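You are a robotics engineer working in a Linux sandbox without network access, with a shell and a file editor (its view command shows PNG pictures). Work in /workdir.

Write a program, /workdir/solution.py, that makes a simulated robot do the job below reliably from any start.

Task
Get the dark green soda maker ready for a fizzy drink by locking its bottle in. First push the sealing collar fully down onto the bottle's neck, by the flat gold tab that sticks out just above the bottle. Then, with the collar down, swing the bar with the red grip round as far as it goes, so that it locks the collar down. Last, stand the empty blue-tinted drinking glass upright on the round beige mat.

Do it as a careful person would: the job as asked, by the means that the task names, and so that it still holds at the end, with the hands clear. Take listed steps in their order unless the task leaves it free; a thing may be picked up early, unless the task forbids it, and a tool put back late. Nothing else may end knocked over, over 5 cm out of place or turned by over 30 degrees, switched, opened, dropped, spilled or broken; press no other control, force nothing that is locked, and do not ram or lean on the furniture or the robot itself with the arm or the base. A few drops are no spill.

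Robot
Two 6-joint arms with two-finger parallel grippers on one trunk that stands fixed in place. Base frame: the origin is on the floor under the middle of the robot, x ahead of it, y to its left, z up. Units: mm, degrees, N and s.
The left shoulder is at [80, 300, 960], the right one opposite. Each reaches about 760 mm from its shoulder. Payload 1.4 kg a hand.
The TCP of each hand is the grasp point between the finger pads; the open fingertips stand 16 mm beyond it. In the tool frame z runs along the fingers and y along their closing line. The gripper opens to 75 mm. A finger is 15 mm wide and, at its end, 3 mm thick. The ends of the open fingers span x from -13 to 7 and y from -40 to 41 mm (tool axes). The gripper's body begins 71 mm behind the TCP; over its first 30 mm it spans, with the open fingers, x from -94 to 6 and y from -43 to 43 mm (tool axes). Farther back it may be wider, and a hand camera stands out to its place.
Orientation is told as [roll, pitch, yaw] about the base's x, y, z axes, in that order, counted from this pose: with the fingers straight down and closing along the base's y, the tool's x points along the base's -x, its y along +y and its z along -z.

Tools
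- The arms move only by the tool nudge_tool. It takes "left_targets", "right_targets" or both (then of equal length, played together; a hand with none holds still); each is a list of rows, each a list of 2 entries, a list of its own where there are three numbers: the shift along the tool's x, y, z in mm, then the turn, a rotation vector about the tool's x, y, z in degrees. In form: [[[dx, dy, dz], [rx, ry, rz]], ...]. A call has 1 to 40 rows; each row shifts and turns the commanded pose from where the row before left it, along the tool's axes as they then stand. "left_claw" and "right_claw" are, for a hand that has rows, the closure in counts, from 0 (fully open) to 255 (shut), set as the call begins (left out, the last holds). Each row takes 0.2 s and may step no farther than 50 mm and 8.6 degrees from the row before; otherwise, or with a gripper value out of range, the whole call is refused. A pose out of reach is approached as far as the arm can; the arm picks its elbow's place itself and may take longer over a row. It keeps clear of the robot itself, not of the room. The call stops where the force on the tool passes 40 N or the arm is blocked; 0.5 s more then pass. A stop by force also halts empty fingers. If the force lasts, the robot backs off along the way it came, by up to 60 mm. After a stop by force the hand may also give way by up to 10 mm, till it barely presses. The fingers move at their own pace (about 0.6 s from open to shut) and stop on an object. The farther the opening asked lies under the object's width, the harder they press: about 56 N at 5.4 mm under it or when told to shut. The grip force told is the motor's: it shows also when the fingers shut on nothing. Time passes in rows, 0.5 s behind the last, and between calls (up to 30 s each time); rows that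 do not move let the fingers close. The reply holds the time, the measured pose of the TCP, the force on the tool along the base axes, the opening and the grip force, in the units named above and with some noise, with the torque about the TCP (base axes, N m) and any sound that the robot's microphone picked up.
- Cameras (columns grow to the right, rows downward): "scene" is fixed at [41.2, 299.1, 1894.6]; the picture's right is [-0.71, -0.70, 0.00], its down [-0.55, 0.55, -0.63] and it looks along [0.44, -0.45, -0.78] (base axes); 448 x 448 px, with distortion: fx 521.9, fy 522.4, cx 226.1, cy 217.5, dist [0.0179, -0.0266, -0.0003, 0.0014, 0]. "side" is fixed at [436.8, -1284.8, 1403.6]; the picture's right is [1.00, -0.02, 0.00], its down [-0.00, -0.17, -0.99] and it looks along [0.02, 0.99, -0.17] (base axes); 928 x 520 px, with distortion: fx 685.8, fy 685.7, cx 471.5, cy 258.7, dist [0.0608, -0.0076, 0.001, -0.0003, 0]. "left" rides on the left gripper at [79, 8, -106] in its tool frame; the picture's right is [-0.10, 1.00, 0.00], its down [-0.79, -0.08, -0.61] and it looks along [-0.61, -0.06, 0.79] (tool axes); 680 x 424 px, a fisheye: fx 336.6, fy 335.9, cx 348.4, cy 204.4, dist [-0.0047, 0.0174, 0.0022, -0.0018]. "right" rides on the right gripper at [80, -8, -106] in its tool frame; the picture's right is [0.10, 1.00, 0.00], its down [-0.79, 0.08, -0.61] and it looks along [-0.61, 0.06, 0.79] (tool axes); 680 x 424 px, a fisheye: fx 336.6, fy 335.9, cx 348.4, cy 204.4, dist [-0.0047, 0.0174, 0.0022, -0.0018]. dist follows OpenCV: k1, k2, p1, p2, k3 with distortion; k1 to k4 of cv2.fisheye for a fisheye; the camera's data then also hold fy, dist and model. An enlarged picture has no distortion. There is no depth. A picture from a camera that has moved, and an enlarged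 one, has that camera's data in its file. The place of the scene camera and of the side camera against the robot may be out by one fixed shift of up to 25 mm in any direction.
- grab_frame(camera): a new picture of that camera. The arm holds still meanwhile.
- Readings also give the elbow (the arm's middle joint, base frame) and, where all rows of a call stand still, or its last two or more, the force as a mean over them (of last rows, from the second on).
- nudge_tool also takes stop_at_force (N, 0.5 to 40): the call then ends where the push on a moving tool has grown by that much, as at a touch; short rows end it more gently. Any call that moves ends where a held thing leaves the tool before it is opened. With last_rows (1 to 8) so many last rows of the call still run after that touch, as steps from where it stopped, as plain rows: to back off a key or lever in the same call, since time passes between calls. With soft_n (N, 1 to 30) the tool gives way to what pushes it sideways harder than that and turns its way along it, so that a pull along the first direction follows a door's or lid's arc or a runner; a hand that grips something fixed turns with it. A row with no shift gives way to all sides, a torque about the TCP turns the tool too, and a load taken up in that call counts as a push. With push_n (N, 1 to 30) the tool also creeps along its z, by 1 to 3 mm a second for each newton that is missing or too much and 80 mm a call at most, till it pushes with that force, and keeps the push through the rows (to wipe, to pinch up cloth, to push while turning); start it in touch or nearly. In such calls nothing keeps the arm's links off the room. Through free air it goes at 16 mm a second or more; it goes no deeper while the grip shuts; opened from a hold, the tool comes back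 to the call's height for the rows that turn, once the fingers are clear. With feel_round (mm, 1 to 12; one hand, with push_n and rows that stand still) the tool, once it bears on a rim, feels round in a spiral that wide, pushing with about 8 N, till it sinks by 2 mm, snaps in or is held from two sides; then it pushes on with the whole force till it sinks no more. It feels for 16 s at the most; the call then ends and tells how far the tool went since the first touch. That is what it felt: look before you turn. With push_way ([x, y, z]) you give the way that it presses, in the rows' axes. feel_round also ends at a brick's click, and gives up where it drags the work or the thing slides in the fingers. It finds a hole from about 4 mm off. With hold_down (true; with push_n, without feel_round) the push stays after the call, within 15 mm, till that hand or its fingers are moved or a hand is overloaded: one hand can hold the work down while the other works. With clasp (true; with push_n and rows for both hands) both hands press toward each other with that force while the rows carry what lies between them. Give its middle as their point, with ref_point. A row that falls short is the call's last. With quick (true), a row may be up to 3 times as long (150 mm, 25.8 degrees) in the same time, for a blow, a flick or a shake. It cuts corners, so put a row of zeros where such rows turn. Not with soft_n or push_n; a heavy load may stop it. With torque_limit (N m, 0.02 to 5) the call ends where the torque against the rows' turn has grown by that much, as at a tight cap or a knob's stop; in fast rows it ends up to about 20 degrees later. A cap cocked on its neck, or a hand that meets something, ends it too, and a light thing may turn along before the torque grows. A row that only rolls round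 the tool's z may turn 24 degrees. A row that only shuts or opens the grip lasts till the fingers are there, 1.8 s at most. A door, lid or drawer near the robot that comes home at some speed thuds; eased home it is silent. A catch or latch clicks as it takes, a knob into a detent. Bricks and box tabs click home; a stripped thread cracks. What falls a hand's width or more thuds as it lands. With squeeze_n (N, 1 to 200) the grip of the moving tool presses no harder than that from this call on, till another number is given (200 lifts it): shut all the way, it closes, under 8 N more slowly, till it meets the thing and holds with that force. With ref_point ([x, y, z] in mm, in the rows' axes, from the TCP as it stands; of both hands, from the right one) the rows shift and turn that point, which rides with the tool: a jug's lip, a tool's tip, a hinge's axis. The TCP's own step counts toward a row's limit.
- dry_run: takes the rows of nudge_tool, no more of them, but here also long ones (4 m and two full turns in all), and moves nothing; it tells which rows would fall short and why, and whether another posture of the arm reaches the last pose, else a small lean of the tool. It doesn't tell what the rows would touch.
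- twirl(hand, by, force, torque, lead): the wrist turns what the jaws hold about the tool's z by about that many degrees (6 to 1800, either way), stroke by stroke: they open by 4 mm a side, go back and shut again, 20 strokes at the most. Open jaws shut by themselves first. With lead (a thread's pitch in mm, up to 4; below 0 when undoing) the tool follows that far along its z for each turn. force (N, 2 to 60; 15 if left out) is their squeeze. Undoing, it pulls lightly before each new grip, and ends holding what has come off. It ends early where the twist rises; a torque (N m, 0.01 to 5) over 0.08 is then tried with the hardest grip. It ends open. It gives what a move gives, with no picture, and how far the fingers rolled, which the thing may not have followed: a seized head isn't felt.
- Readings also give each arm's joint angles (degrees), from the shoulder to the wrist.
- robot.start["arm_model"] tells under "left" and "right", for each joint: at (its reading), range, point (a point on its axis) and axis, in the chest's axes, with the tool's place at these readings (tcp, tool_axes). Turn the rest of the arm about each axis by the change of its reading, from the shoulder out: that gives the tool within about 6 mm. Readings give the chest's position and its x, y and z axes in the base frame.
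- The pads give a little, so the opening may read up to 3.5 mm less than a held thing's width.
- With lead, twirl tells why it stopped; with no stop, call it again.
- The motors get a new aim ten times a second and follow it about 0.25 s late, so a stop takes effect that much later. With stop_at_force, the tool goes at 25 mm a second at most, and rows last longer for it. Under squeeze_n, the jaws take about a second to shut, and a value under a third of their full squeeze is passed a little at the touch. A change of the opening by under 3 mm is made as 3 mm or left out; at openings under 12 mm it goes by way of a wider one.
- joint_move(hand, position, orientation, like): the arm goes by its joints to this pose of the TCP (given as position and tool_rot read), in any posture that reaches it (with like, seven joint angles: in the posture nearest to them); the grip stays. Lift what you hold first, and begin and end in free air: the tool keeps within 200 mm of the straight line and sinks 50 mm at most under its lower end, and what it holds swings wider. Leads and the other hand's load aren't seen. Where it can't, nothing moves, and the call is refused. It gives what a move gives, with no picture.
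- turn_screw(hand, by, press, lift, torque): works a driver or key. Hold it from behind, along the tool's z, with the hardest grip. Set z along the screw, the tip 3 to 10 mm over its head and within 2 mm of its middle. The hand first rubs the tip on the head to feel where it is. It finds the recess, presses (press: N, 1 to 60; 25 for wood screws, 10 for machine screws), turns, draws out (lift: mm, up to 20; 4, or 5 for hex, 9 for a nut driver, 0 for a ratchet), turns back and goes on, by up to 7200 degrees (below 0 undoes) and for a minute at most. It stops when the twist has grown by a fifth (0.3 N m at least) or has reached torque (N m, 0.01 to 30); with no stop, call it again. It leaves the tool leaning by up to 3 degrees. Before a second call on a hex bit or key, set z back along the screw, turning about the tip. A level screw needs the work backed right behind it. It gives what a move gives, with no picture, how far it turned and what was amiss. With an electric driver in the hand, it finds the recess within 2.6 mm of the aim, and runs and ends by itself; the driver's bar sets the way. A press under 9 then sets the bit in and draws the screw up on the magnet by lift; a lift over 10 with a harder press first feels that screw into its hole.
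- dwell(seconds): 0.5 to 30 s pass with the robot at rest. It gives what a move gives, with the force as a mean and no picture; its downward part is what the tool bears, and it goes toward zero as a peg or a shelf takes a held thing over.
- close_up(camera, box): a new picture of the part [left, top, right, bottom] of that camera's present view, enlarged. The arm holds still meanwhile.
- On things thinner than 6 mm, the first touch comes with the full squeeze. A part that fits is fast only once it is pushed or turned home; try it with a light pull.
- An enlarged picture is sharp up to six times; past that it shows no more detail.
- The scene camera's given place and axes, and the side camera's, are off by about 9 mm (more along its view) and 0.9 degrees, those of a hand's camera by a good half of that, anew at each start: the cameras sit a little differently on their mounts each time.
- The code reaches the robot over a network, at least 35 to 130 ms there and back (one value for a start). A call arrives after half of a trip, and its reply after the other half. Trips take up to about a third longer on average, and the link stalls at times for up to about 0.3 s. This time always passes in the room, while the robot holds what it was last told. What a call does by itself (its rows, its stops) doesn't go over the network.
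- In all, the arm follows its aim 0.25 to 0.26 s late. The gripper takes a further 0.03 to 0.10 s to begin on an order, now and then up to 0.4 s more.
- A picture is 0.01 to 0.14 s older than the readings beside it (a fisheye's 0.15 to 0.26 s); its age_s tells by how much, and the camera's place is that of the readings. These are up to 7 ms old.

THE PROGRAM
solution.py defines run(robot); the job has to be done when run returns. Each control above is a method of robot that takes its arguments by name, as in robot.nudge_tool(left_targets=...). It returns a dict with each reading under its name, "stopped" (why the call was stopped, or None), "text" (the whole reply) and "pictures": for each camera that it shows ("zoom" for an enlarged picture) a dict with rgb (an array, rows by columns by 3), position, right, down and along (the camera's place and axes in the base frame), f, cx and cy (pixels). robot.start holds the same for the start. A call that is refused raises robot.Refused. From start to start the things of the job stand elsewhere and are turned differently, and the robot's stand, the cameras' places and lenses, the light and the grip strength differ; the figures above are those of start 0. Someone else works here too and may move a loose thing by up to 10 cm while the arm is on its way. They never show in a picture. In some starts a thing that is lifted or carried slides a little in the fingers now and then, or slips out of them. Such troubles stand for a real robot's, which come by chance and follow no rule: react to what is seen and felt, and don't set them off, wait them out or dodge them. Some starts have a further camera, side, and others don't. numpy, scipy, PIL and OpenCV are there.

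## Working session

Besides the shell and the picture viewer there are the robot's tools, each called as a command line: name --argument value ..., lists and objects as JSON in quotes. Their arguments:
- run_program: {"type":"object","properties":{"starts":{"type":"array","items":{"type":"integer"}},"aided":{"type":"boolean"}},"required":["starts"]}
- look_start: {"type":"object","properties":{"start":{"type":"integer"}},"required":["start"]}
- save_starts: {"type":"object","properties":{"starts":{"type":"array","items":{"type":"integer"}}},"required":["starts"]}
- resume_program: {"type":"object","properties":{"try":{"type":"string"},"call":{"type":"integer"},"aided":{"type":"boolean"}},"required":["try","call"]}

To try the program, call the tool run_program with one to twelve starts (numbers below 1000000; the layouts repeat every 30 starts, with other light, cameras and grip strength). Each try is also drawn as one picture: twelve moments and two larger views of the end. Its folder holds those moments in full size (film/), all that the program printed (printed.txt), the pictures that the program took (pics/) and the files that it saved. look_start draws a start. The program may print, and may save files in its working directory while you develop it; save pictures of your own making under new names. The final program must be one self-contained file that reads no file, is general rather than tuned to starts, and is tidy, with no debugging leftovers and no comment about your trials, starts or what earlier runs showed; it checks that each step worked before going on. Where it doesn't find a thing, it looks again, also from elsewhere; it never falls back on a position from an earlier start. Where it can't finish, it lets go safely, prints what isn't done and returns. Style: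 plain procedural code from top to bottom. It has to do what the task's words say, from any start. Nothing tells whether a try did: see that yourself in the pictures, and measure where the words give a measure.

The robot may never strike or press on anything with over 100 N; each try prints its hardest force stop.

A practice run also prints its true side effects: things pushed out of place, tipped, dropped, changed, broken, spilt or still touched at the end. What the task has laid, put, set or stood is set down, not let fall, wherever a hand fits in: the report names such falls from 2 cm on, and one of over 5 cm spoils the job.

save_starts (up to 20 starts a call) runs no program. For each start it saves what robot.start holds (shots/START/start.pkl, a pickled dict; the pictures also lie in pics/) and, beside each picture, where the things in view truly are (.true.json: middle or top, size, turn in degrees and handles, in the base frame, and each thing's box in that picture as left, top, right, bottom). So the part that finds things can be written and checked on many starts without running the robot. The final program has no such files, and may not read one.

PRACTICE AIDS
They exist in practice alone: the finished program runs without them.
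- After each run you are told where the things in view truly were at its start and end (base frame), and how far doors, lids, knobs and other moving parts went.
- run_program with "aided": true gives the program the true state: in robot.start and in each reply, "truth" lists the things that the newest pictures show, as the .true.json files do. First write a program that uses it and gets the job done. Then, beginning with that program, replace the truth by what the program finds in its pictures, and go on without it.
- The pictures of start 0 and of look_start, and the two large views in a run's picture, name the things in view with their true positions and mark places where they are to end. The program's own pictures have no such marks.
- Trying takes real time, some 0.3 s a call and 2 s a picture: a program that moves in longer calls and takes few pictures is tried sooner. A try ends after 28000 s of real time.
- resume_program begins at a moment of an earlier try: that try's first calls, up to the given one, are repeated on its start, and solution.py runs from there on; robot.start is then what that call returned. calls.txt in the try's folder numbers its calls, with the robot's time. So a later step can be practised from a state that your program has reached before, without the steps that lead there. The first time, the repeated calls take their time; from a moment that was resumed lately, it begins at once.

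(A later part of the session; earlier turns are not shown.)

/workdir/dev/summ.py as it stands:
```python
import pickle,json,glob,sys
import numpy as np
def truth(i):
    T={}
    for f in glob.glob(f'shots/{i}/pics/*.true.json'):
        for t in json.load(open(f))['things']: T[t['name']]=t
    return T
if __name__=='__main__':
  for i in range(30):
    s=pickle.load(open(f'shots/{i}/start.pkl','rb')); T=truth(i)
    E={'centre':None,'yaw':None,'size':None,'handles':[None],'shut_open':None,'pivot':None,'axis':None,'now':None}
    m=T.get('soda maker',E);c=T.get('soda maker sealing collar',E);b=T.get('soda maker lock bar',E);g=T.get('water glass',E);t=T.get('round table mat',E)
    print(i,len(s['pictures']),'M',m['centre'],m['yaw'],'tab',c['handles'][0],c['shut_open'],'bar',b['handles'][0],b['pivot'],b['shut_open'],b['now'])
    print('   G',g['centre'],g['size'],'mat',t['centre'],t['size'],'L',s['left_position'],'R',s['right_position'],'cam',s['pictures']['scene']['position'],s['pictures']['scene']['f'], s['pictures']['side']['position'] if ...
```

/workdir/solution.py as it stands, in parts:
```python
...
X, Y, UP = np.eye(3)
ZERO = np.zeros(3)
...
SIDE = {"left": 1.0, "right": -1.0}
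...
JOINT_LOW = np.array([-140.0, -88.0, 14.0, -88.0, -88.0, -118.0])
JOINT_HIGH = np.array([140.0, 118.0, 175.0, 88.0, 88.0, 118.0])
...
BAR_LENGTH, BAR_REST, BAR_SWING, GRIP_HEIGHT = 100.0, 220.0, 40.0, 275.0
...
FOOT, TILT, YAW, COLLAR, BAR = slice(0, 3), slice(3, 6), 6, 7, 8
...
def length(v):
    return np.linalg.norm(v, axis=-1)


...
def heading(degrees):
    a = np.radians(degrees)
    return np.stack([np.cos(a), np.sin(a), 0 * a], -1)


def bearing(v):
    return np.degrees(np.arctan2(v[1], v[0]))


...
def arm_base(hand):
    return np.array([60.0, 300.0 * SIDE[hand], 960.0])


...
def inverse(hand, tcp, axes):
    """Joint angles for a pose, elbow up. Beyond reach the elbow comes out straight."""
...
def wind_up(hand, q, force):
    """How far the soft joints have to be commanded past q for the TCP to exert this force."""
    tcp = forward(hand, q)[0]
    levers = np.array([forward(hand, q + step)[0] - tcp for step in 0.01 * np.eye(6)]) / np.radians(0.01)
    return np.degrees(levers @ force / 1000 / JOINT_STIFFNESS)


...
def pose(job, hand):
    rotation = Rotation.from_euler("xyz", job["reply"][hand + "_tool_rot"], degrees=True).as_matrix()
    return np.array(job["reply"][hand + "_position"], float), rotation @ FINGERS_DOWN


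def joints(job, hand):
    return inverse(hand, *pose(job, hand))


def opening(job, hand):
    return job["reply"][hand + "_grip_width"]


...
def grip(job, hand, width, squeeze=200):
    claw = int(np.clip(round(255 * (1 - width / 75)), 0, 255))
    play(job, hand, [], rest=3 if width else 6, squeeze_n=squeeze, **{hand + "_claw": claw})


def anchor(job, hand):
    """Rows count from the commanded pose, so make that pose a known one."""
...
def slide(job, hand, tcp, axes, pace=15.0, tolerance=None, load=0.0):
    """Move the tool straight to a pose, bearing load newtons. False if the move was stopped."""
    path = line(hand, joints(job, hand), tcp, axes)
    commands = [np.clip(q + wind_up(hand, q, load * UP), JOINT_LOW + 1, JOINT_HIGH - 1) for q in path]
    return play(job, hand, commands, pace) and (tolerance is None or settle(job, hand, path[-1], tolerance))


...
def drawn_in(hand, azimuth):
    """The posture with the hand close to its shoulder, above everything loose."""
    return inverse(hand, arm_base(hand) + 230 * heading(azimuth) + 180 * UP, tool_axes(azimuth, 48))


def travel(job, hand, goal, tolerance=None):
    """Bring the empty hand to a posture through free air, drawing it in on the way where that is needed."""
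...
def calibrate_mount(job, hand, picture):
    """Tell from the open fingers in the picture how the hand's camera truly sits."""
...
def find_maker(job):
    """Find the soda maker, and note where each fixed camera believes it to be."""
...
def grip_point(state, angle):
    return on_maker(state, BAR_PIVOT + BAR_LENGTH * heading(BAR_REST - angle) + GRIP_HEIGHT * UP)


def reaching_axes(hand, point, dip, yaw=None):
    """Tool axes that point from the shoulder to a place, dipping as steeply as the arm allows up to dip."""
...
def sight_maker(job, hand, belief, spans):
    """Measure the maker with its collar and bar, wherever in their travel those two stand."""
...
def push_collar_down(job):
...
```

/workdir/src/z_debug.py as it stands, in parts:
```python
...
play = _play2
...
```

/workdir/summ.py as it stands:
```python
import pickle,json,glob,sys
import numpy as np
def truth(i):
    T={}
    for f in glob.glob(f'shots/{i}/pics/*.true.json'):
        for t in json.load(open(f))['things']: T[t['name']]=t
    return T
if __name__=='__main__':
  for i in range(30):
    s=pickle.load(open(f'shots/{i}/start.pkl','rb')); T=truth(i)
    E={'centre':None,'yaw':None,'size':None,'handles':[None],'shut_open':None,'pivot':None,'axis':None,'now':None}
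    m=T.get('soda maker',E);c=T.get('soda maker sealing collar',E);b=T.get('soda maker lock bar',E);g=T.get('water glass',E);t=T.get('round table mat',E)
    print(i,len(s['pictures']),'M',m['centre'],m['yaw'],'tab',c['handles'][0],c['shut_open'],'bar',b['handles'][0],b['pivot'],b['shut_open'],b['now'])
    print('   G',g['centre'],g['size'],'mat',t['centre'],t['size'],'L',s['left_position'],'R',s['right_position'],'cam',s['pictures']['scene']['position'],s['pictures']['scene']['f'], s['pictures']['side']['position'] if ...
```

View /workdir/start0/pics/000_side.png

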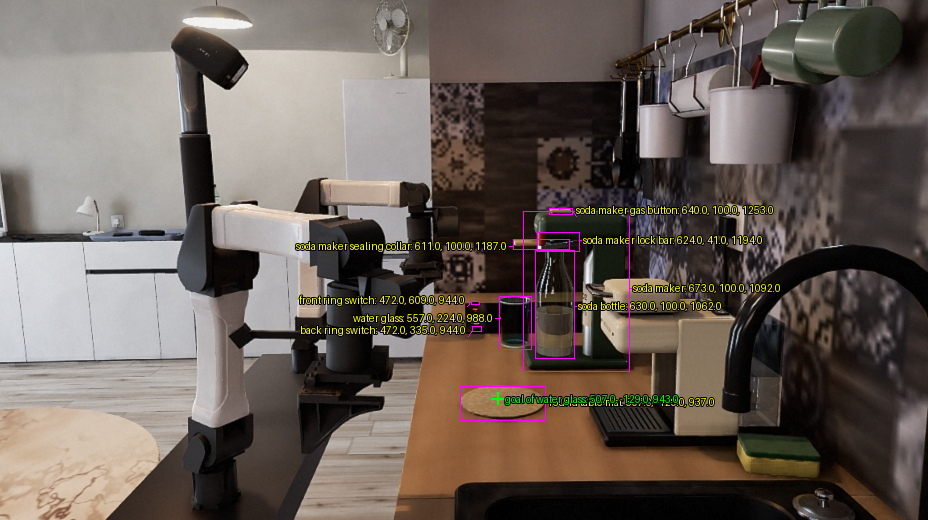

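```bash
cd /workdir && cat runs/009_start3/printed.txt | head -40; grep -n " mv" runs/009_start3/log.txt | cut -c1-220 | sed -n 8,62p; ls runs/009_start3/pics runs/009_start3/film
```

```text
ent call last):
  File "solution.py", line 890, in run
    try: _run(robot)
         ~~~~^^^^^^^
  File "solution.py", line 852, in run
    lock_bar(job, hand, found)
    ~~~~~~~~^^^^^^^^^^^^^^^^^^
  File "solution.py", line 831, in lock_bar
    found = view_maker(job, hand, swing_grip(job, hand, found, most))
  File "solution.py", line 745, in view_maker
    raise RuntimeError("the soda maker could not be made out from close by")
RuntimeError: the soda maker could not be made out from close by

16: mv 21.6 push_collar_down/press_tab/slide r [ 567.7   -8.6 1193.6] dq [-0.  -0.5  0.8  0.5  0.  -0.1] F [5 2 5] w 0.0  col 0.4 bar 0.0 
17: mv 23.1 push_collar_down/press_tab r [ 569.1   -7.7 1190.7] dq [-0.1  1.7  2.8  8.5  0.1  0. ] F [4 3 9] w 0.0  col 0.5 bar 0.0 
18: mv 24.4 push_collar_down/press_tab r [ 568.7   -8.  1188.8] dq [-0.1  3.   3.5 12.1  0.1  0.1] F [ 5  4 11] w 0.0  col 0.5 bar 0.0 
19: mv 25.6 push_collar_down/press_tab r [ 566.6   -9.4 1179.9] dq [-0.1  4.4  3.5 15.1  0.1  0.2] F [ 2  2 11] w 0.0  col 8.0 bar 0.0 ['heard: click']
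20: mv 26.7 push_collar_down/press_tab r [ 565.4  -10.1 1179. ] dq [-0.1  5.8  4.2 18.6  0.   0.3] F [ 0  0 12] w 0.0  col 8.0 bar 0.0 
21: mv 28.6 push_collar_down/press_tab r [ 566.    -9.  1186.3] dq [-0.   0.1 -0.8  1.  -0.2 -0.1] F [ 0 -1 -2] w 0.0  col 8.0 bar 0.0 
22: mv 30.2 push_collar_down/press_tab/slide r [ 563.   -10.5 1216.5] dq [-0.1  1.1 -1.5  1.2 -0.1 -0.1] F [-7 -4 -7] w 0.0  col 8.0 bar 0.0 
23: mv 31.8 push_collar_down/view_maker/travel r [ 530.   -29.5 1208.4] dq [-0.  -0.7  0.4 -0.4 -0.3 -0.1] F [4 2 4] w 0.0  col 8.0 bar 0.0 
24: mv 34.4 push_collar_down/view_maker/grip r [ 530.2  -29.6 1208.2] dq [-0.  -0.7  0.4 -0.3 -0.2 -0.1] F [0 0 0] w 74.9  col 8.0 bar 0.0 
28: mv 39.9 lock_bar/swing_grip/travel r [ 549.4 -107.3 1214.3] dq [-0.4  0.7 -0.6 -0.4  0.6 -0.2] F [-6 -2 -5] w 74.9  col 8.0 bar 0.0 
31: mv 41.6 lock_bar/swing_grip/grip r [ 549.7 -107.7 1215.1] dq [-0.3  0.7 -0.4 -0.4  0.2 -0.1] F [-5  0 -4] w 35.7  col 8.0 bar 0.0 
32: mv 42.7 lock_bar/swing_grip/slide r [ 566.4 -101.4 1208.7] dq [-0.2  0.5 -0.4 -0.6  0.2 -0.1] F [-4 -2 -3] w 35.7  col 8.0 bar 0.0 
33: mv 43.7 lock_bar/swing_grip/slide/settle r [ 570.2 -102.6 1212.7] dq [-0.2  0.8 -0.5 -0.2  0.3 -0.3] F [-2  0 -1] w 35.7  col 8.0 bar 0.0 
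34: mv 44.6 lock_bar/swing_grip/slide/settle r [ 571.1 -102.2 1210.4] dq [ 0.   0.6 -0.3 -0.1 -0.2 -0.3] F [-5 -1 -4] w 35.7  col 8.0 bar 0.0 
35: mv 46.2 lock_bar/swing_grip/slide r [ 592.8  -92.9 1204.5] dq [ 0.2  0.9 -1.1  0.5 -0.2  0. ] F [-5 -2 -4] w 35.7  col 8.0 bar 0.0 
36: mv 47.1 lock_bar/swing_grip/slide/settle r [ 594.4  -90.8 1203.7] dq [ 0.2  0.9 -0.8  0.3 -0.3  0.1] F [-5 -2 -4] w 35.7  col 8.0 bar 0.0 
37: mv 50.3 lock_bar/swing_grip/grip r [ 594.9  -88.5 1204. ] dq [ 0.1  0.5 -0.2 -0.  -0.5 -0.1] F [3 0 4] w 13.9  col 8.0 bar 0.0 
38: mv 51.6 lock_bar/swing_grip r [ 593.9  -86.  1203.8] dq [ 1.5 -0.8  0.8  0.6  1.9  0.3] F [ 7 -1  4] w 13.9  col 8.0 bar 0.1 
39: mv 53.0 lock_bar/swing_grip r [ 592.8  -84.1 1204.1] dq [ 3.  -0.8  0.6  1.2  4.6  1. ] F [ 2 -8 -1] w 13.9  col 8.0 bar 0.2 
40: mv 54.1 lock_bar/swing_grip r [ 575.7  -59.3 1204.1] dq [ 2.1 -0.5  1.4 -1.1  5.7  1.4] F [-1 -5 -1] w 13.9  col 8.0 bar 0.3 
41: mv 55.5 lock_bar/swing_grip r [ 559.8  -26.9 1204.4] dq [ 1.8  0.9 -0.  -1.9  3.7  1.6] F [ 3 -3  3] w 13.9  col 8.0 bar 0.3 
42: mv 56.6 lock_bar/swing_grip r [ 552.7    0.1 1203.9] dq [ 1.1  1.9 -1.3 -2.6  2.7  1.4] F [-10 -10  -6] w 13.9  col 8.0 bar 0.3 
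43: mv 57.6 lock_bar/swing_grip r [ 552.7    0.1 1204. ] dq [ 1.1  1.9 -1.2 -2.6  2.5  1.5] F [-7 -8 -4] w 13.7  col 8.0 bar 0.3 
44: mv 58.7 lock_bar/swing_grip r [ 551.1    6.5 1204.4] dq [ 1.8  1.9 -1.  -3.   4.5  1.9] F [-5 -8 -2] w 13.9  col 8.0 bar 0.3 
45: mv 59.9 lock_bar/swing_grip r [ 547.3   24.4 1204.7] dq [ 1.8  1.3 -0.8 -2.2  4.7  2.4] F [ 2 -2  3] w 13.9  col 8.0 bar 0.3 
46: mv 60.8 lock_bar/swing_grip r [ 547.4   24.5 1204.5] dq [ 1.8  1.3 -0.8 -2.2  4.8  2.4] F [ 0 -5  0] w 13.9  col 8.0 bar 0.3 
47: mv 62.4 lock_bar/swing_grip r [ 552.6   16.3 1204. ] dq [-2.6 -0.3 -0.1  1.2 -5.9 -0.4] F [-2  6  1] w 13.9  col 8.0 bar 0.0 
48: mv 63.7 lock_bar/swing_grip/grip r [ 558.3    7.  1203.8] dq [-2.1 -0.3  0.1  1.  -4.1 -0.5] F [-1  4  1] w 36.1  col 8.0 bar -0.0 
49: mv 66.0 lock_bar/swing_grip/slide r [ 522.3   -9.6 1218. ] dq [ 0.2 -0.5 -0.   0.9 -0.5  0.2] F [3 3 3] w 35.7  col 8.0 bar 0.0 
50: mv 67.2 lock_bar/view_maker/travel r [ 531.5  -29.2 1209.7] dq [-0.1 -0.6  0.3  0.3  0.5 -0.2] F [-1  1  0] w 35.7  col 8.0 bar 0.0 
51: mv 68.6 lock_bar/view_maker/grip r [ 531.2  -28.8 1209.7] dq [-0.  -0.6  0.2  0.3 -0.  -0.2] F [0 0 0] w 74.9  col 8.0 bar 0.0 
55: mv 70.4 lock_bar/view_maker/travel r [ 485.1  -56.2 1200.6] dq [ 0.1 -0.8 -0.2  0.5 -0.2  0.1] F [ 0  1 -4] w 74.9  col 8.0 bar 0.0 
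59: mv 72.5 lock_bar/view_maker/travel r [ 443.4 -100.8 1180.5] dq [-0.1 -0.6  0.7 -0.8 -0.1 -0. ] F [3 3 4] w 74.9  col 8.0 bar 0.0 
64: mv 74.8 lock_bar/swing_grip/travel r [ 509.2   -9.5 1212.1] dq [ 0.1  0.3  0.2 -1.   0.2 -0.3] F [-5 -3 -5] w 74.9  col 8.0 bar 0.0 
67: mv 76.5 lock_bar/swing_grip/grip r [ 509.5   -9.3 1212. ] dq [ 0.2  0.2  0.3 -1.  -0.2 -0.1] F [-4 -3 -3] w 35.7  col 8.0 bar 0.0 
68: mv 77.7 lock_bar/swing_grip/slide r [ 523.5    0.2 1207.2] dq [ 0.2  0.1  0.3 -1.  -0.2 -0.1] F [-2 -3 -4] w 35.7  col 8.0 bar 0.0 
69: mv 78.6 lock_bar/swing_grip/slide/settle r [ 524.6    2.  1210.1] dq [ 0.2  0.2  0.5 -1.  -0.1 -0.2] F [ 1 -1  1] w 35.7  col 8.0 bar 0.0 
70: mv 80.2 lock_bar/swing_grip/slide r [ 546.3   15.4 1202.2] dq [ 0.1  0.5 -0.5  0.1 -0.  -0.1] F [-5 -3 -4] w 35.7  col 8.0 bar 0.0 
71: mv 83.5 lock_bar/swing_grip/grip r [ 546.2   16.4 1203.3] dq [ 0.1  0.2  0.4 -0.5 -0.3 -0.2] F [-5 -2  0] w 13.9  col 8.0 bar 0.0 
72: mv 84.9 lock_bar/swing_grip r [ 544.    20.1 1203.1] dq [ 1.4  1.1 -0.9 -0.5  2.4  0.2] F [-5 -8  0] w 13.9  col 8.0 bar 0.0 
73: mv 86.0 lock_bar/swing_grip r [ 540.6   29.7 1203.5] dq [ 2.1  1.  -0.4 -1.2  4.5  0.6] F [-1 -6  0] w 13.9  col 8.0 bar 0.1 
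74: mv 87.0 lock_bar/swing_grip r [ 539.    42.5 1203.6] dq [ 2.   0.6  0.2 -1.5  3.8  0.6] F [-2 -8  0] w 13.7  col 8.0 bar 0.1 
75: mv 87.9 lock_bar/swing_grip r [ 538.4   53.8 1203.6] dq [ 1.9  0.8  0.1 -1.8  3.8  0.5] F [-4 -8 -1] w 13.7  col 8.0 bar 0.2 
76: mv 88.8 lock_bar/swing_grip r [ 538.2   55.4 1203.7] dq [ 2.1  1.2 -0.1 -2.6  3.6  0.5] F [-1 -6  0] w 13.7  col 8.0 bar 0.2 
77: mv 90.0 lock_bar/swing_grip r [ 537.    65.3 1203.9] dq [ 2.4  0.8  0.3 -2.5  5.6  1. ] F [ 3 -4  2] w 13.9  col 8.0 bar 0.2 
78: mv 91.0 lock_bar/swing_grip r [ 537.    65.3 1203.9] dq [ 2.4  0.8  0.3 -2.5  5.6  1. ] F [ 2 -4  2] w 13.9  col 8.0 bar 0.3 
79: mv 92.1 lock_bar/swing_grip r [ 533.8   76.4 1204. ] dq [ 2.8  0.3  1.4 -3.3  6.4  1.5] F [-1 -8  1] w 13.9  col 8.0 bar 0.3 
80: mv 93.1 lock_bar/swing_grip r [ 533.8   76.4 1204. ] dq [ 2.8  0.3  1.4 -3.3  6.4  1.5] F [ 0 -8  0] w 13.9  col 8.0 bar 0.3 
81: mv 94.4 lock_bar/swing_grip r [ 520.8   99.1 1204.1] dq [ 2.   0.5  0.4 -2.2  6.5  2.2] F [-4 -9 -1] w 13.9  col 8.0 bar 0.3 
82: mv 95.4 lock_bar/swing_grip r [ 520.8   99.1 1204.1] dq [ 2.   0.5  0.4 -2.2  6.5  2.2] F [-1 -6  0] w 13.9  col 8.0 bar 0.3 
83: mv 96.5 lock_bar/swing_grip r [ 519.5  102.5 1204.3] dq [ 2.9  0.8  0.2 -2.7  7.8  2.7] F [ -3 -10   1] w 13.9  col 8.0 bar 0.3 
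84: mv 97.7 lock_bar/swing_grip r [ 499.5  125.9 1204.7] dq [ 2.2  0.9  0.2 -3.3  6.   3.2] F [-3 -8  0] w 14.1  col 8.0 bar 0.4 
85: mv 98.7 lock_bar/swing_grip r [ 499.5  125.9 1204.7] dq [ 2.2  0.9  0.2 -3.3  6.   3.2] F [-2 -8  0] w 14.1  col 8.0 bar 0.4 
86: mv 99.8 lock_bar/swing_grip r [ 492.9  135.5 1204.8] dq [ 2.6  1.   0.1 -3.5  6.4  3.3] F [ -3 -10   0] w 14.1  col 8.0 bar 0.4 
87: mv 101.8 lock_bar/swing_grip r [ 499.7  120.6 1203.7] dq [-4.2 -1.2  0.8  2.3 -9.3 -0.5] F [-5  8  0] w 14.1  col 8.0 bar 0.0 
runs/009_start3/film:
00_0s.png
01_9s.png
02_20s.png
03_26s.png
04_40s.png
05_52s.png
06_64s.png
07_77s.png
08_89s.png
09_94s.png
10_106s.png
11_113s.png

runs/009_start3/pics:
000_left.json
000_left.png
000_right.json
000_right.png
000_scene.json
000_scene.png
000_side.json
000_side.png
006_scene.json
006_scene.png
007_side.json
007_side.png
009_right.json
009_right.png
012_right.json
012_right.png
028_right.json
028_right.png
031_right.json
031_right.png
057_right.json
057_right.png
060_right.json
060_right.png
062_right.json
062_right.png
064_right.json
064_right.png
096_right.json
096_right.png
098_right.json
098_right.png
101_right.json
101_right.png
```

```bash
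cd /workdir && rm -f pics/m.png && python3 mont.py pics/m.png 2 680 runs/009_start3/pics/012_right.png runs/009_start3/pics/031_right.png runs/009_start3/pics/057_right.png runs/009_start3/film/05_52s.png; cat mont.py; python3 - <<'E'
import sys; sys.path.insert(0,'dev')
from summ import truth
import numpy as np
for i in range(30):
    T=truth(i); c=np.array(T['soda maker sealing collar']['centre'])[:2]+[19,0]
    print(i,c,'G',np.array(T['water glass']['centre'][:2])-c,'M',np.array(T['round table mat']['centre'][:2])-c,[ (k,(np.array(t['centre'][:2])-c).tolist(),t.get('size')) for k,t in T.items() if 'size' in t and k not in('water glass','round table mat','soda bottle','soda maker')])
E
```

```text
import sys
from PIL import Image
def mont(files,out,cols=2,w=None):
    ims=[Image.open(f).convert('RGB') for f in files]
    if w: ims=[i.resize((w,int(i.height*w/i.width)),Image.LANCZOS) for i in ims]
    W=max(i.width for i in ims);H=max(i.height for i in ims)
    rows=(len(ims)+cols-1)//cols
    M=Image.new('RGB',(W*cols,H*rows))
    for k,i in enumerate(ims): M.paste(i,(W*(k%cols),H*(k//cols)))
    M.save(out)
if __name__=='__main__':
    mont(sys.argv[4:],sys.argv[1],int(sys.argv[2]),int(sys.argv[3]) or None)
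0 [630. 100.] G [-73. 124.] M [-123. -229.] []
1 [630. 100.] G [-73. 134.] M [  55. -166.] []
2 [630. 200.] G [-126.  115.] M [-125. -228.] []
3 [630.   0.] G [ 96. 151.] M [-117. -230.] []
4 [580.  50.] G [ 38. 139.] M [  38. -163.] []
5 [680. 350.] G [-133.  133.] M [-145. -206.] []
6 [580.  50.] G [ 65. 158.] M [  52. -185.] []
7 [ 680. -150.] G [ 32. 173.] M [-102. -185.] []
8 [580.  50.] G [-45. 150.] M [-157. -228.] []
9 [630. 100.] G [-119.   91.] M [ -34. -164.] []
10 [630. 100.] G [-88. 120.] M [-137. -225.] []
11 [580. 150.] G [ 31. 155.] M [ -72. -177.] []
12 [580.  50.] G [-135.  180.] M [-116. -157.] []
13 [580.  50.] G [ 53. 126.] M [ -54. -165.] []
14 [630. 200.] G [-77. 128.] M [-164. -225.] []
15 [630. 100.] G [-90. 129.] M [-123. -238.] []
16 [630.   0.] G [-61. 165.] M [-148. -163.] []
17 [580.  50.] G [-140.  178.] M [-107. -240.] []
18 [580. -50.] G [-50. 160.] M [ -96. -177.] []
19 [580.  50.] G [ 70. 151.] M [  54. -187.] []
20 [630. 100.] G [-68. 136.] M [  13. -189.] []
21 [580. -50.] G [ 88. 159.] M [-148. -227.] []
22 [580. -50.] G [-139.  121.] M [ -14. -163.] []
23 [630. 100.] G [-131.  143.] M [ -80. -165.] []
24 [680. 450.] G [-93. 161.] M [ -86. -219.] []
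25 [ 680. -150.] G [ 86. 177.] M [-105. -207.] []
26 [630. 100.] G [-32. 177.] M [-108. -206.] []
27 [630.   0.] G [ 32. 156.] M [  50. -162.] []
28 [580.  50.] G [ 88. 146.] M [ -13. -170.] []
29 [580. -50.] G [-14. 142.] M [-131. -168.] []
```

View /workdir/pics/m.png

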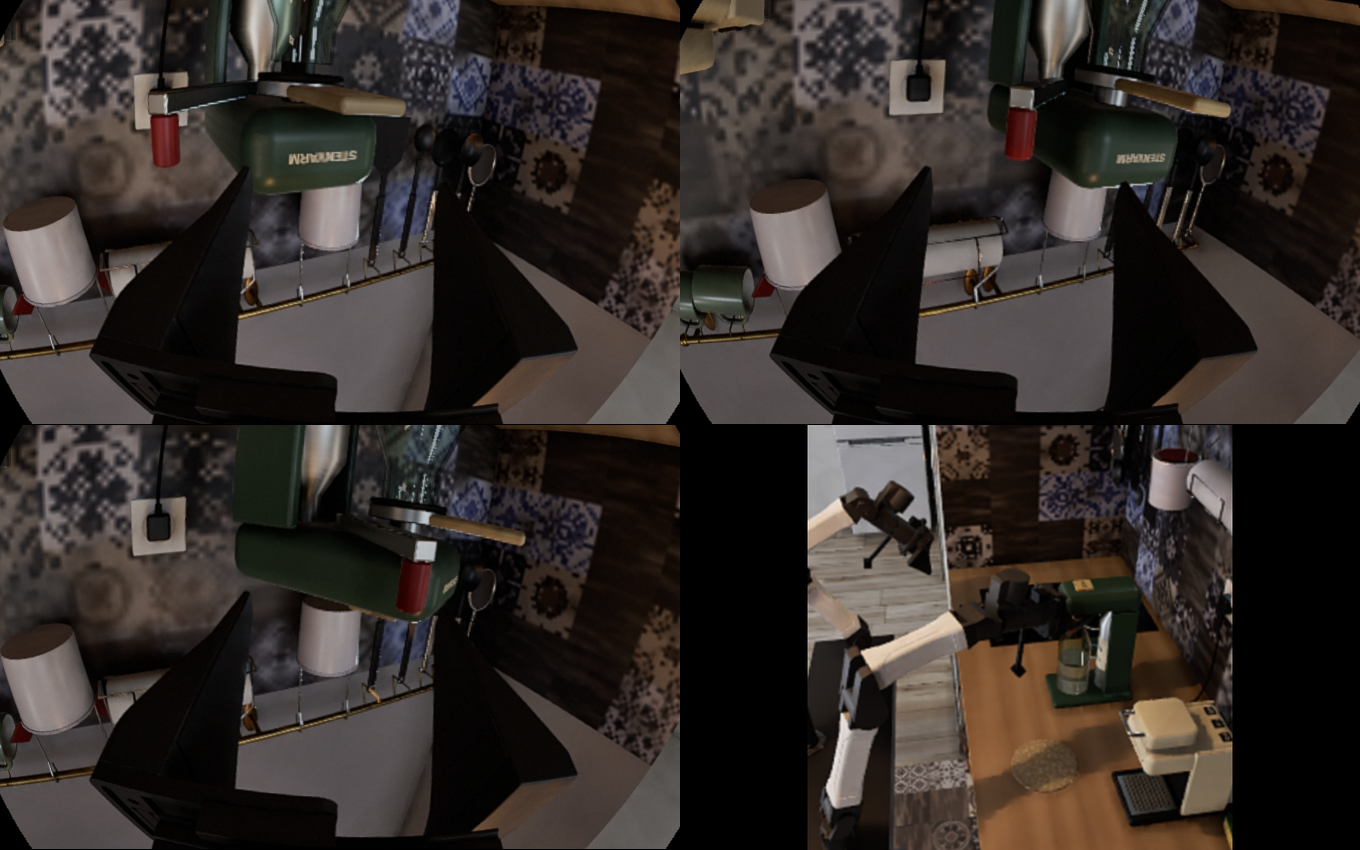

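```bash
cd /workdir && cat > dev/e2.py <<'E'

def TR(job): return {t['name']: t for t in job['reply']['truth']}
def st(job):
    T = TR(job); m = T['soda maker']; b = T['soda maker lock bar']; c = T['soda maker sealing collar']
    yaw = bearing(np.array(b['pivot']) - c['handles'][0]) + 11.5
    return b['now'], yaw, np.array(b['pivot']), m['tilt'], c['now']
def run(robot):
    job = {"robot": robot, "reply": robot.start, "camera shift": {}, "soda maker": None, "glass": None, "mat": None}
    for hand in SIDE:
        job[hand] = {"command": joints(job, hand), "anchored": False, "tilt": ZERO,
                     "mount quality": 0.0, "mount shift": ZERO, "mount tilt": ZERO}
        calibrate_mount(job, hand, robot.start["pictures"][hand])
    for hand in SIDE:
        anchor(job, hand)
        play(job, hand, [drawn_in(hand, job[hand]["command"][0]), drawn_in(hand, 10 * SIDE[hand])])
    find_maker(job)
    hand, belief = push_collar_down(job)
    state = belief["state"]
    middle = grip_point(state, BAR_SWING / 2)
    yaw = np.clip(bearing(middle - arm_base(hand)), state[YAW] - 15, state[YAW] + 35)
    axes = reaching_axes(hand, grip_point(state, 0) + 10 * UP, 14, yaw)
    hold = 3 * UP - 0 * axes[:, 2]
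    travel(job, hand, inverse(hand, grip_point(state, state[BAR]) + hold - 45 * axes[:, 2], axes))
    belief = sight_maker(job, hand, belief, (12, 56)) or belief
    state = belief["state"]
    grip(job, hand, 36)
    slide(job, hand, grip_point(state, state[BAR]) + hold - 28 * axes[:, 2], axes, tolerance=1.5)
    slide(job, hand, grip_point(state, state[BAR]) + hold, axes, pace=8, tolerance=2)
    grip(job, hand, 0, squeeze=200)
    robot.grab_frame(camera='scene')
    play(job, hand, [])
    print(hand, opening(job, hand), st(job))
    def apply(F, D):
        q = inverse(hand, pose(job, hand)[0], axes)
        push = F * heading(90 + 0.5 * (40 - st(job)[0])) - D * UP
        return play(job, hand, [np.clip(q + wind_up(hand, q, push), JOINT_LOW + 1, JOINT_HIGH - 1)], pace=25, rest=2)
    done = False
    for D in (0, 10, 20, 28):
        apply(0, D); s0 = st(job); out = []
        for F in np.arange(3, 20, 1.5):
            if not apply(F, D): print('stopped', job['reply']['text'][-300:]); done = True; break
            s = st(job)
            out.append('%.1f:%.1f' % (F, s[0]))
            if s[0] > 38: done = True
            if done or abs(s[1] - s0[1]) > 1.2 or length(s[2] - s0[2]) > 2.5: break
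        print('D', D, ' '.join(out), '| dyaw %.1f' % (s[1] - s0[1]), s[2] - s0[2], 'tilt', s[3], 'F', job['reply'][hand + '_contact_force'], job['reply'].get('heard'), 'z', pose(job, hand)[0][2])
        apply(0, D)
        if done: break
    apply(0, 0); apply(0, 0)
    grip(job, hand, 36)
    slide(job, hand, pose(job, hand)[0] - 45 * axes[:, 2] + 5 * UP, axes, pace=10)
    print(st(job))
E
cat > exp.sh <<'E'
#!/bin/sh
cd /workdir; cat src/[a-g]_*.py $1 src/z_debug.py > solution.py; python3 -m py_compile solution.py && echo ok
E
chmod +x exp.sh; ./exp.sh dev/e2.py
```

```text
ok
```

run_program --starts '[3,5,8,18]' --aided true

```text
start 3: the program ran to its end; ended at 79 s after 54 calls; force stops 0; side effects: soda maker lock was not taken as far as it goes; picture: runs/010_start3/film.png
truly, at the start (base frame, mm): soda maker sealing collar middle [611.0, 0.0, 1187.0], slid to 0.3 (shut 0.0, open 8.0); soda maker lock bar middle [624.0, -59.0, 1194.0], turned to 0.0 degrees (shut 0.0, open 40.0); water glass middle [726.0, 151.0, 988.0], turned 8.0 degrees; round table mat middle [513.0, -230.0, 937.0], turned 28.0 degrees; back ring minus button middle [473.0, 327.0, 941.0], slid to -0.0 (shut 0.0, open 2.0); back ring plus button middle [473.0, 267.0, 941.0], slid to -0.0 (shut 0.0, open 2.0); back ring switch middle [472.0, 235.0, 944.0], turned to -8.0 degrees (shut -8.0, open 8.0); front ring plus button middle [473.0, 417.0, 941.0], slid to -0.0 (shut 0.0, open 2.0); front ring minus button middle [473.0, 477.0, 941.0], slid to -0.0 (shut 0.0, open 2.0); front ring switch middle [472.0, 509.0, 944.0], turned to -8.0 degrees (shut -8.0, open 8.0); cutlery drawer middle [533.0, 340.0, 756.0], slid to 0.0 (shut 0.0, open 377.0);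 soda bottle middle [630.0, 0.0, 1062.0], turned -90.0 degrees
truly, at the end (base frame, mm): soda maker sealing collar middle [604.0, 21.0, 1179.0], slid to 8.0 (shut 0.0, open 8.0); soda maker lock bar middle [608.0, -39.0, 1194.0], turned to 0.3 degrees (shut 0.0, open 40.0); water glass middle [726.0, 151.0, 988.0], turned 8.0 degrees; round table mat middle [513.0, -230.0, 937.0], turned 28.0 degrees; soda maker gas button middle [632.0, 17.0, 1254.0], slid to -0.0 (shut 0.0, open 2.0); soda maker middle [665.0, 12.0, 1092.0], turned -98.0 degrees; soda bottle middle [622.0, 18.0, 1062.0], turned -98.0 degrees; back ring minus button middle [473.0, 327.0, 941.0], slid to -0.0 (shut 0.0, open 2.0); back ring plus button middle [473.0, 267.0, 941.0], slid to -0.0 (shut 0.0, open 2.0); back ring switch middle [472.0, 235.0, 944.0], turned to -8.0 degrees (shut -8.0, open 8.0); front ring minus button middle [473.0, 477.0, 941.0], slid to -0.0 (shut 0.0, open 2.0); coffee capsule lid middle [709.0, -350.0, 1161.0], turned to -0.0 degrees (shut 0.0, open 92.0); front ring switch middle [472.0, 509.0, 944.0], turned to -8.0 degrees (shut -8.0, open 8.0); espresso button middle [826.0, -314.0, 1135.0], slid to -0.0 (shut 0.0, open 2.0); capsule coffee machine middle [788.0, -350.0, 1042.0], turned -90.0 degrees; long coffee button middle [826.0, -350.0, 1135.0], slid to -0.0 (shut 0.0, open 2.0)
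truly, parts that move: soda maker sealing collar slides from 0 (shut) to 8 (open) mm: 0.3 at the start, 0.3 to 8 on the way, 8 at the end; soda maker lock bar turns from 0 (shut) to 40 (open) degrees: 0 at the start, 0 to 0.9 on the way, 0.3 at the end; back ring minus button slides from 0 (shut) to 2 (open) mm: -0 at the start, -0 to -0 on the way, -0 at the end; back ring plus button slides from 0 (shut) to 2 (open) mm: -0 at the start, -0 to -0 on the way, -0 at the end; back ring switch turns from -8 (shut) to 8 (open) degrees: -8 at the start, -8 to -8 on the way, -8 at the end; front ring plus button slides from 0 (shut) to 2 (open) mm: -0 at the start, -0 to -0 on the way, -0 at the end; front ring minus button slides from 0 (shut) to 2 (open) mm: -0 at the start, -0 to -0 on the way, -0 at the end; front ring switch turns from -8 (shut) to 8 (open) degrees: -8 at the start, -8 to -8 on the way, -8 at the end
right 13.3 (0.0, np.float64(-0.013831184487012038), array([ 668.,  -22., 1191.]), 0, 8.0)
D 0 3.0:0.0 4.5:0.1 6.0:0.1 7.5:0.2 | dyaw -2.1 [-3.  4.  0.] tilt 0 F [-0.6, -7.5, -2.1] None z 1202.5
D 10 3.0:0.2 4.5:0.2 6.0:0.2 7.5:0.2 9.0:0.3 10.5:0.4 12.0:0.9 | dyaw -4.4 [-7.  9.  0.] tilt 0 F [0.6, -8.7, 8.3] None z 1196.5
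stopped 5.0, 1208.8]
right joints allow a turn about the tool's z of: [110.0, -110.0]
chest position: [0.0, 0.0, 960.0]
chest axes: [[1.0, 0.0001, 0.0001], [-0.0001, 1.0, 0.0], [-0.0001, 0.0, 1.0]]
stops so far: 1
stopped in row 3 (right hand): the arm was blocked; the commanded pose is now the measured one
D 20  | dyaw 1.6 [ 1. -1.  0.] tilt 0 F [-8.0, -3.7, -0.4] None z 1200.2
(0.3, np.float64(-7.593492000485615), array([ 657.,   -9., 1191.]), 0, 8.0)

start 5: the program ran to its end; ended at 82 s after 60 calls; force stops 0; side effects: soda maker lock was not taken as far as it goes; picture: runs/010_start5/film.png
truly, at the start (base frame, mm): soda maker sealing collar middle [661.0, 350.0, 1187.0], slid to 0.3 (shut 0.0, open 8.0); soda maker lock bar middle [674.0, 291.0, 1194.0], turned to 0.0 degrees (shut 0.0, open 40.0); water glass middle [547.0, 483.0, 988.0], turned 110.0 degrees; round table mat middle [535.0, 144.0, 937.0], turned 123.0 degrees; back ring switch middle [522.0, 585.0, 944.0], turned to -8.0 degrees (shut -8.0, open 8.0); sink cupboard left door middle [438.0, -239.0, 493.0], turned to 0.0 degrees (shut 0.0, open 90.0); pan cupboard door middle [438.0, 170.0, 493.0], turned to 0.0 degrees (shut 0.0, open 90.0); soda bottle middle [680.0, 350.0, 1062.0], turned -90.0 degrees; back ring plus button middle [523.0, 617.0, 941.0], slid to -0.0 (shut 0.0, open 2.0)
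truly, at the end (base frame, mm): soda maker sealing collar middle [655.0, 370.0, 1179.0], slid to 8.0 (shut 0.0, open 8.0); soda maker lock bar middle [662.0, 310.0, 1194.0], turned to 0.1 degrees (shut 0.0, open 40.0); water glass middle [547.0, 483.0, 988.0], turned 110.0 degrees; round table mat middle [535.0, 144.0, 937.0], turned 123.0 degrees; soda maker gas button middle [684.0, 366.0, 1253.0], slid to -0.0 (shut 0.0, open 2.0); soda maker middle [717.0, 363.0, 1092.0], turned -96.0 degrees; soda bottle middle [674.0, 368.0, 1062.0], turned -96.0 degrees; coffee capsule lid middle [759.0, 0.0, 1161.0], turned to -0.0 degrees (shut 0.0, open 92.0); espresso button middle [876.0, 36.0, 1135.0], slid to -0.0 (shut 0.0, open 2.0); back ring switch middle [522.0, 585.0, 944.0], turned to -8.0 degrees (shut -8.0, open 8.0); capsule coffee machine middle [838.0, 0.0, 1042.0], turned -90.0 degrees; capsule coffee machine plug middle [1006.0, 264.0, 1227.0], turned -90.0 degrees; long coffee button middle [876.0, 0.0, 1135.0], slid to -0.0 (shut 0.0, open 2.0); capsule coffee machine cord middle [953.0, 223.0, 1003.0]; back ring plus button middle [523.0, 617.0, 941.0], slid to -0.0 (shut 0.0, open 2.0); coffee machine power button middle [876.0, -36.0, 1135.0], slid to -0.0 (shut 0.0, open 2.0)
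truly, parts that move: soda maker sealing collar slides from 0 (shut) to 8 (open) mm: 0.3 at the start, 0.3 to 8 on the way, 8 at the end; soda maker lock bar turns from 0 (shut) to 40 (open) degrees: 0 at the start, 0 to 0.5 on the way, 0.1 at the end; back ring switch turns from -8 (shut) to 8 (open) degrees: -8 at the start, -8 to -8 on the way, -8 at the end; sink cupboard left door turns from 0 (shut) to 90 (open) degrees: 0 at the start, 0 to 0 on the way, 0 at the end; pan cupboard door turns from 0 (shut) to 90 (open) degrees: 0 at the start, 0 to 0 on the way, 0 at the end; back ring plus button slides from 0 (shut) to 2 (open) mm: -0 at the start, -0 to -0 on the way, -0 at the end; soda maker gas button slides from 0 (shut) to 2 (open) mm: -0 at the start, -0 to -0 on the way, -0 at the end; coffee capsule lid turns from 0 (shut) to 92 (open) degrees: -0 at the start, -0 to -0 on the way, -0 at the end
left 13.5 (-0.0, np.float64(-0.013831184487012038), array([ 718.,  328., 1191.]), 0, 8.0)
D 0 3.0:0.0 4.5:0.1 6.0:0.1 7.5:0.1 9.0:0.2 10.5:0.2 | dyaw -2.1 [-3.  6.  1.] tilt 1 F [4.0, -9.0, 4.0] None z 1217.3
D 10 3.0:0.2 4.5:0.2 6.0:0.2 7.5:0.2 9.0:0.2 10.5:0.3 12.0:0.4 13.5:0.5 | dyaw -4.8 [-6. 10.  0.] tilt 0 F [-2.3, -8.3, 9.7] None z 1208.7
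stopped 94.9]
left joints allow a turn about the tool's z of: [110.0, -120.0]
chest position: [-0.1, -0.1, 960.1]
chest axes: [[1.0, -0.0001, 0.0001], [0.0001, 1.0, 0.0001], [-0.0001, -0.0001, 1.0]]
stops so far: 1
stopped in row 3 (left hand): the arm was blocked; the commanded pose is now the measured one
D 20  | dyaw 0.0 [0. 0. 0.] tilt 0 F [-6.1, -0.5, -0.4] None z 1214.0
(0.1, np.float64(-6.4424470891586765), array([ 710.,  341., 1191.]), 0, 8.0)

start 8: the program ran to its end; ended at 96 s after 64 calls; force stops 0; side effects: soda maker lock was not taken as far as it goes; picture: runs/010_start8/film.png
truly, at the start (base frame, mm): soda maker sealing collar middle [561.0, 50.0, 1187.0], slid to 0.3 (shut 0.0, open 8.0); soda maker lock bar middle [574.0, -9.0, 1194.0], turned to 0.0 degrees (shut 0.0, open 40.0); water glass middle [535.0, 200.0, 988.0], turned -72.0 degrees; round table mat middle [423.0, -178.0, 937.0], turned 26.0 degrees; back ring switch middle [422.0, 285.0, 944.0], turned to -8.0 degrees (shut -8.0, open 8.0); back ring plus button middle [423.0, 317.0, 941.0], slid to -0.0 (shut 0.0, open 2.0); back ring minus button middle [423.0, 377.0, 941.0], slid to -0.0 (shut 0.0, open 2.0); front ring plus button middle [423.0, 467.0, 941.0], slid to -0.0 (shut 0.0, open 2.0); front ring minus button middle [423.0, 527.0, 941.0], slid to -0.0 (shut 0.0, open 2.0); front ring switch middle [422.0, 559.0, 944.0], turned to -8.0 degrees (shut -8.0, open 8.0); cutlery drawer middle [483.0, 390.0, 756.0], slid to 0.0 (shut 0.0, open 377.0); soda bottle middle [580.0, 50.0, 1062.0], turned -90.0 degrees; soda maker middle [623.0, 50.0, 1092.0], turned -90.0 degrees; soda maker gas button middle [590.0, 50.0, 1253.0], slid to -0.0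 (shut 0.0, open 2.0)
truly, at the end (base frame, mm): soda maker sealing collar middle [558.0, 61.0, 1179.0], slid to 8.0 (shut 0.0, open 8.0); soda maker lock bar middle [567.0, 1.0, 1194.0], turned to 0.1 degrees (shut 0.0, open 40.0); water glass middle [535.0, 200.0, 988.0], turned -72.0 degrees; round table mat middle [423.0, -178.0, 937.0], turned 26.0 degrees; soda maker gas button middle [587.0, 59.0, 1254.0], slid to -0.0 (shut 0.0, open 2.0); soda maker middle [620.0, 56.0, 1092.0], turned -94.0 degrees; soda bottle middle [577.0, 59.0, 1062.0], turned -94.0 degrees; coffee capsule lid middle [659.0, -300.0, 1161.0], turned to -0.0 degrees (shut 0.0, open 92.0); back ring switch middle [422.0, 285.0, 944.0], turned to -8.0 degrees (shut -8.0, open 8.0); espresso button middle [776.0, -264.0, 1135.0], slid to -0.0 (shut 0.0, open 2.0); capsule coffee machine plug middle [906.0, -36.0, 1227.0], turned -90.0 degrees; long coffee button middle [776.0, -300.0, 1135.0], slid to -0.0 (shut 0.0, open 2.0); capsule coffee machine middle [738.0, -300.0, 1042.0], turned -90.0 degrees; back ring plus button middle [423.0, 317.0, 941.0], slid to -0.0 (shut 0.0, open 2.0); capsule coffee machine cord middle [853.0, -77.0, 1003.0]; coffee machine power button middle [776.0, -336.0, 1135.0], slid to -0.0 (shut 0.0, open 2.0)
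truly, parts that move: soda maker sealing collar slides from 0 (shut) to 8 (open) mm: 0.3 at the start, 0.3 to 8 on the way, 8 at the end; soda maker lock bar turns from 0 (shut) to 40 (open) degrees: 0 at the start, 0 to 1.6 on the way, 0.1 at the end; back ring switch turns from -8 (shut) to 8 (open) degrees: -8 at the start, -8 to -8 on the way, -8 at the end; back ring plus button slides from 0 (shut) to 2 (open) mm: -0 at the start, -0 to -0 on the way, -0 at the end; back ring minus button slides from 0 (shut) to 2 (open) mm: -0 at the start, -0 to -0 on the way, -0 at the end; front ring plus button slides from 0 (shut) to 2 (open) mm: -0 at the start, -0 to -0 on the way, -0 at the end; front ring minus button slides from 0 (shut) to 2 (open) mm: -0 at the start, -0 to -0 on the way, -0 at the end; front ring switch turns from -8 (shut) to 8 (open) degrees: -8 at the start, -8 to -8 on the way, -8 at the end
left 13.6 (-0.0, np.float64(-0.013831184487012038), array([ 618.,   28., 1191.]), 0, 8.0)
D 0 3.0:0.0 4.5:0.0 6.0:0.1 7.5:0.3 9.0:0.3 10.5:0.4 | dyaw -1.5 [-2.  2.  0.] tilt 0 F [3.0, -10.9, 3.5] None z 1217.5
D 10 3.0:0.2 4.5:0.2 6.0:0.3 7.5:0.3 9.0:0.5 10.5:0.7 12.0:0.9 13.5:1.6 | dyaw -2.8 [-3.  5.  0.] tilt 0 F [-0.4, -8.8, 9.3] None z 1211.6
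stopped 83.2, 1195.9]
left joints allow a turn about the tool's z of: [120.0, -110.0]
chest position: [0.3, -0.2, 959.8]
chest axes: [[1.0, 0.0, -0.0001], [0.0, 1.0, 0.0001], [0.0001, -0.0001, 1.0]]
stops so far: 1
stopped in row 3 (left hand): the arm was blocked; the commanded pose is now the measured one
D 20 3.0:1.4 4.5:1.4 6.0:1.4 7.5:1.4 | dyaw 0.0 [0. 0. 0.] tilt 0 F [-1.2, 2.3, 0.1] None z 1216.2
(0.1, np.float64(-3.6644608997384474), array([ 614.,   35., 1191.]), 0, 8.0)

start 18: the program ran to its end; ended at 96 s after 66 calls; force stops 0; side effects: soda maker lock was not taken as far as it goes; picture: runs/010_start18/film.png
truly, at the start (base frame, mm): soda maker sealing collar middle [561.0, -50.0, 1187.0], slid to 0.3 (shut 0.0, open 8.0); soda maker lock bar middle [574.0, -109.0, 1194.0], turned to 0.0 degrees (shut 0.0, open 40.0); water glass middle [530.0, 110.0, 988.0], turned -106.0 degrees; round table mat middle [484.0, -227.0, 937.0], turned 159.0 degrees; back ring minus button middle [423.0, 277.0, 941.0], slid to -0.0 (shut 0.0, open 2.0); front ring plus button middle [423.0, 367.0, 941.0], slid to -0.0 (shut 0.0, open 2.0); back ring plus button middle [423.0, 217.0, 941.0], slid to -0.0 (shut 0.0, open 2.0); back ring switch middle [422.0, 185.0, 944.0], turned to -8.0 degrees (shut -8.0, open 8.0); front ring minus button middle [423.0, 427.0, 941.0], slid to -0.0 (shut 0.0, open 2.0); front ring switch middle [422.0, 459.0, 944.0], turned to -8.0 degrees (shut -8.0, open 8.0); cutlery drawer middle [483.0, 290.0, 756.0], slid to 0.0 (shut 0.0, open 377.0); coffee capsule lid middle [659.0, -400.0, 1161.0], turned to -0.0 degrees (shut 0.0, open 92.0); soda bottle middle [580.0, -50.0, 1062.0], turned -90.0 degrees
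truly, at the end (base frame, mm): soda maker sealing collar middle [558.0, -36.0, 1179.0], slid to 8.0 (shut 0.0, open 8.0); soda maker lock bar middle [557.0, -74.0, 1194.0], turned to 24.2 degrees (shut 0.0, open 40.0); water glass middle [530.0, 110.0, 988.0], turned -106.0 degrees; round table mat middle [484.0, -227.0, 937.0], turned 159.0 degrees; soda maker gas button middle [587.0, -39.0, 1253.0], slid to -0.0 (shut 0.0, open 2.0); soda bottle middle [577.0, -38.0, 1062.0], turned -94.0 degrees; soda maker middle [619.0, -41.0, 1092.0], turned -94.0 degrees; front ring plus button middle [423.0, 367.0, 941.0], slid to -0.0 (shut 0.0, open 2.0); back ring minus button middle [423.0, 277.0, 941.0], slid to -0.0 (shut 0.0, open 2.0); front ring minus button middle [423.0, 427.0, 941.0], slid to -0.0 (shut 0.0, open 2.0); front ring switch middle [422.0, 459.0, 944.0], turned to -8.0 degrees (shut -8.0, open 8.0); back ring plus button middle [423.0, 217.0, 941.0], slid to -0.0 (shut 0.0, open 2.0); back ring switch middle [422.0, 185.0, 944.0], turned to -8.0 degrees (shut -8.0, open 8.0); coffee capsule lid middle [659.0, -400.0, 1161.0], turned to -0.0 degrees (shut 0.0, open 92.0); espresso button middle [776.0, -364.0, 1135.0], slid to -0.0 (shut 0.0, open 2.0); capsule coffee machine plug middle [906.0, -136.0, 1227.0], turned -90.0 degrees
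truly, parts that move: soda maker sealing collar slides from 0 (shut) to 8 (open) mm: 0.3 at the start, 0.3 to 8 on the way, 8 at the end; soda maker lock bar turns from 0 (shut) to 40 (open) degrees: 0 at the start, 0 to 24.5 on the way, 24.2 at the end; back ring minus button slides from 0 (shut) to 2 (open) mm: -0 at the start, -0 to -0 on the way, -0 at the end; front ring plus button slides from 0 (shut) to 2 (open) mm: -0 at the start, -0 to -0 on the way, -0 at the end; back ring plus button slides from 0 (shut) to 2 (open) mm: -0 at the start, -0 to -0 on the way, -0 at the end; back ring switch turns from -8 (shut) to 8 (open) degrees: -8 at the start, -8 to -8 on the way, -8 at the end; front ring minus button slides from 0 (shut) to 2 (open) mm: -0 at the start, -0 to -0 on the way, -0 at the end; front ring switch turns from -8 (shut) to 8 (open) degrees: -8 at the start, -8 to -8 on the way, -8 at the end
right 13.5 (0.0, np.float64(-0.013831184487012038), array([ 618.,  -72., 1191.]), 0, 8.0)
D 0 3.0:0.0 4.5:0.1 6.0:0.2 7.5:0.3 9.0:0.4 | dyaw -1.6 [-2.  4.  0.] tilt 0 F [1.1, -8.0, 0.7] None z 1212.2
D 10 3.0:0.4 4.5:0.4 6.0:0.4 7.5:0.5 9.0:0.6 10.5:0.8 12.0:18.2 13.5:23.9 | dyaw -2.7 [-3.  5.  0.] tilt 0 F [2.3, -9.8, 10.2] None z 1208.6
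stopped 7.9, 1223.0]
right joints allow a turn about the tool's z of: [120.0, -110.0]
chest position: [0.0, 0.1, 960.1]
chest axes: [[1.0, 0.0001, 0.0002], [-0.0001, 1.0, 0.0], [-0.0002, 0.0, 1.0]]
stops so far: 1
stopped in row 3 (right hand): the arm was blocked; the commanded pose is now the measured one
D 20 3.0:24.1 4.5:24.1 6.0:24.5 7.5:24.5 9.0:24.5 10.5:24.5 | dyaw 0.0 [0. 0. 0.] tilt 0 F [-4.4, -2.7, 0.1] None z 1211.2
(24.2, np.float64(-4.801708344307379), array([ 613.,  -63., 1191.]), 0, 8.0)
```

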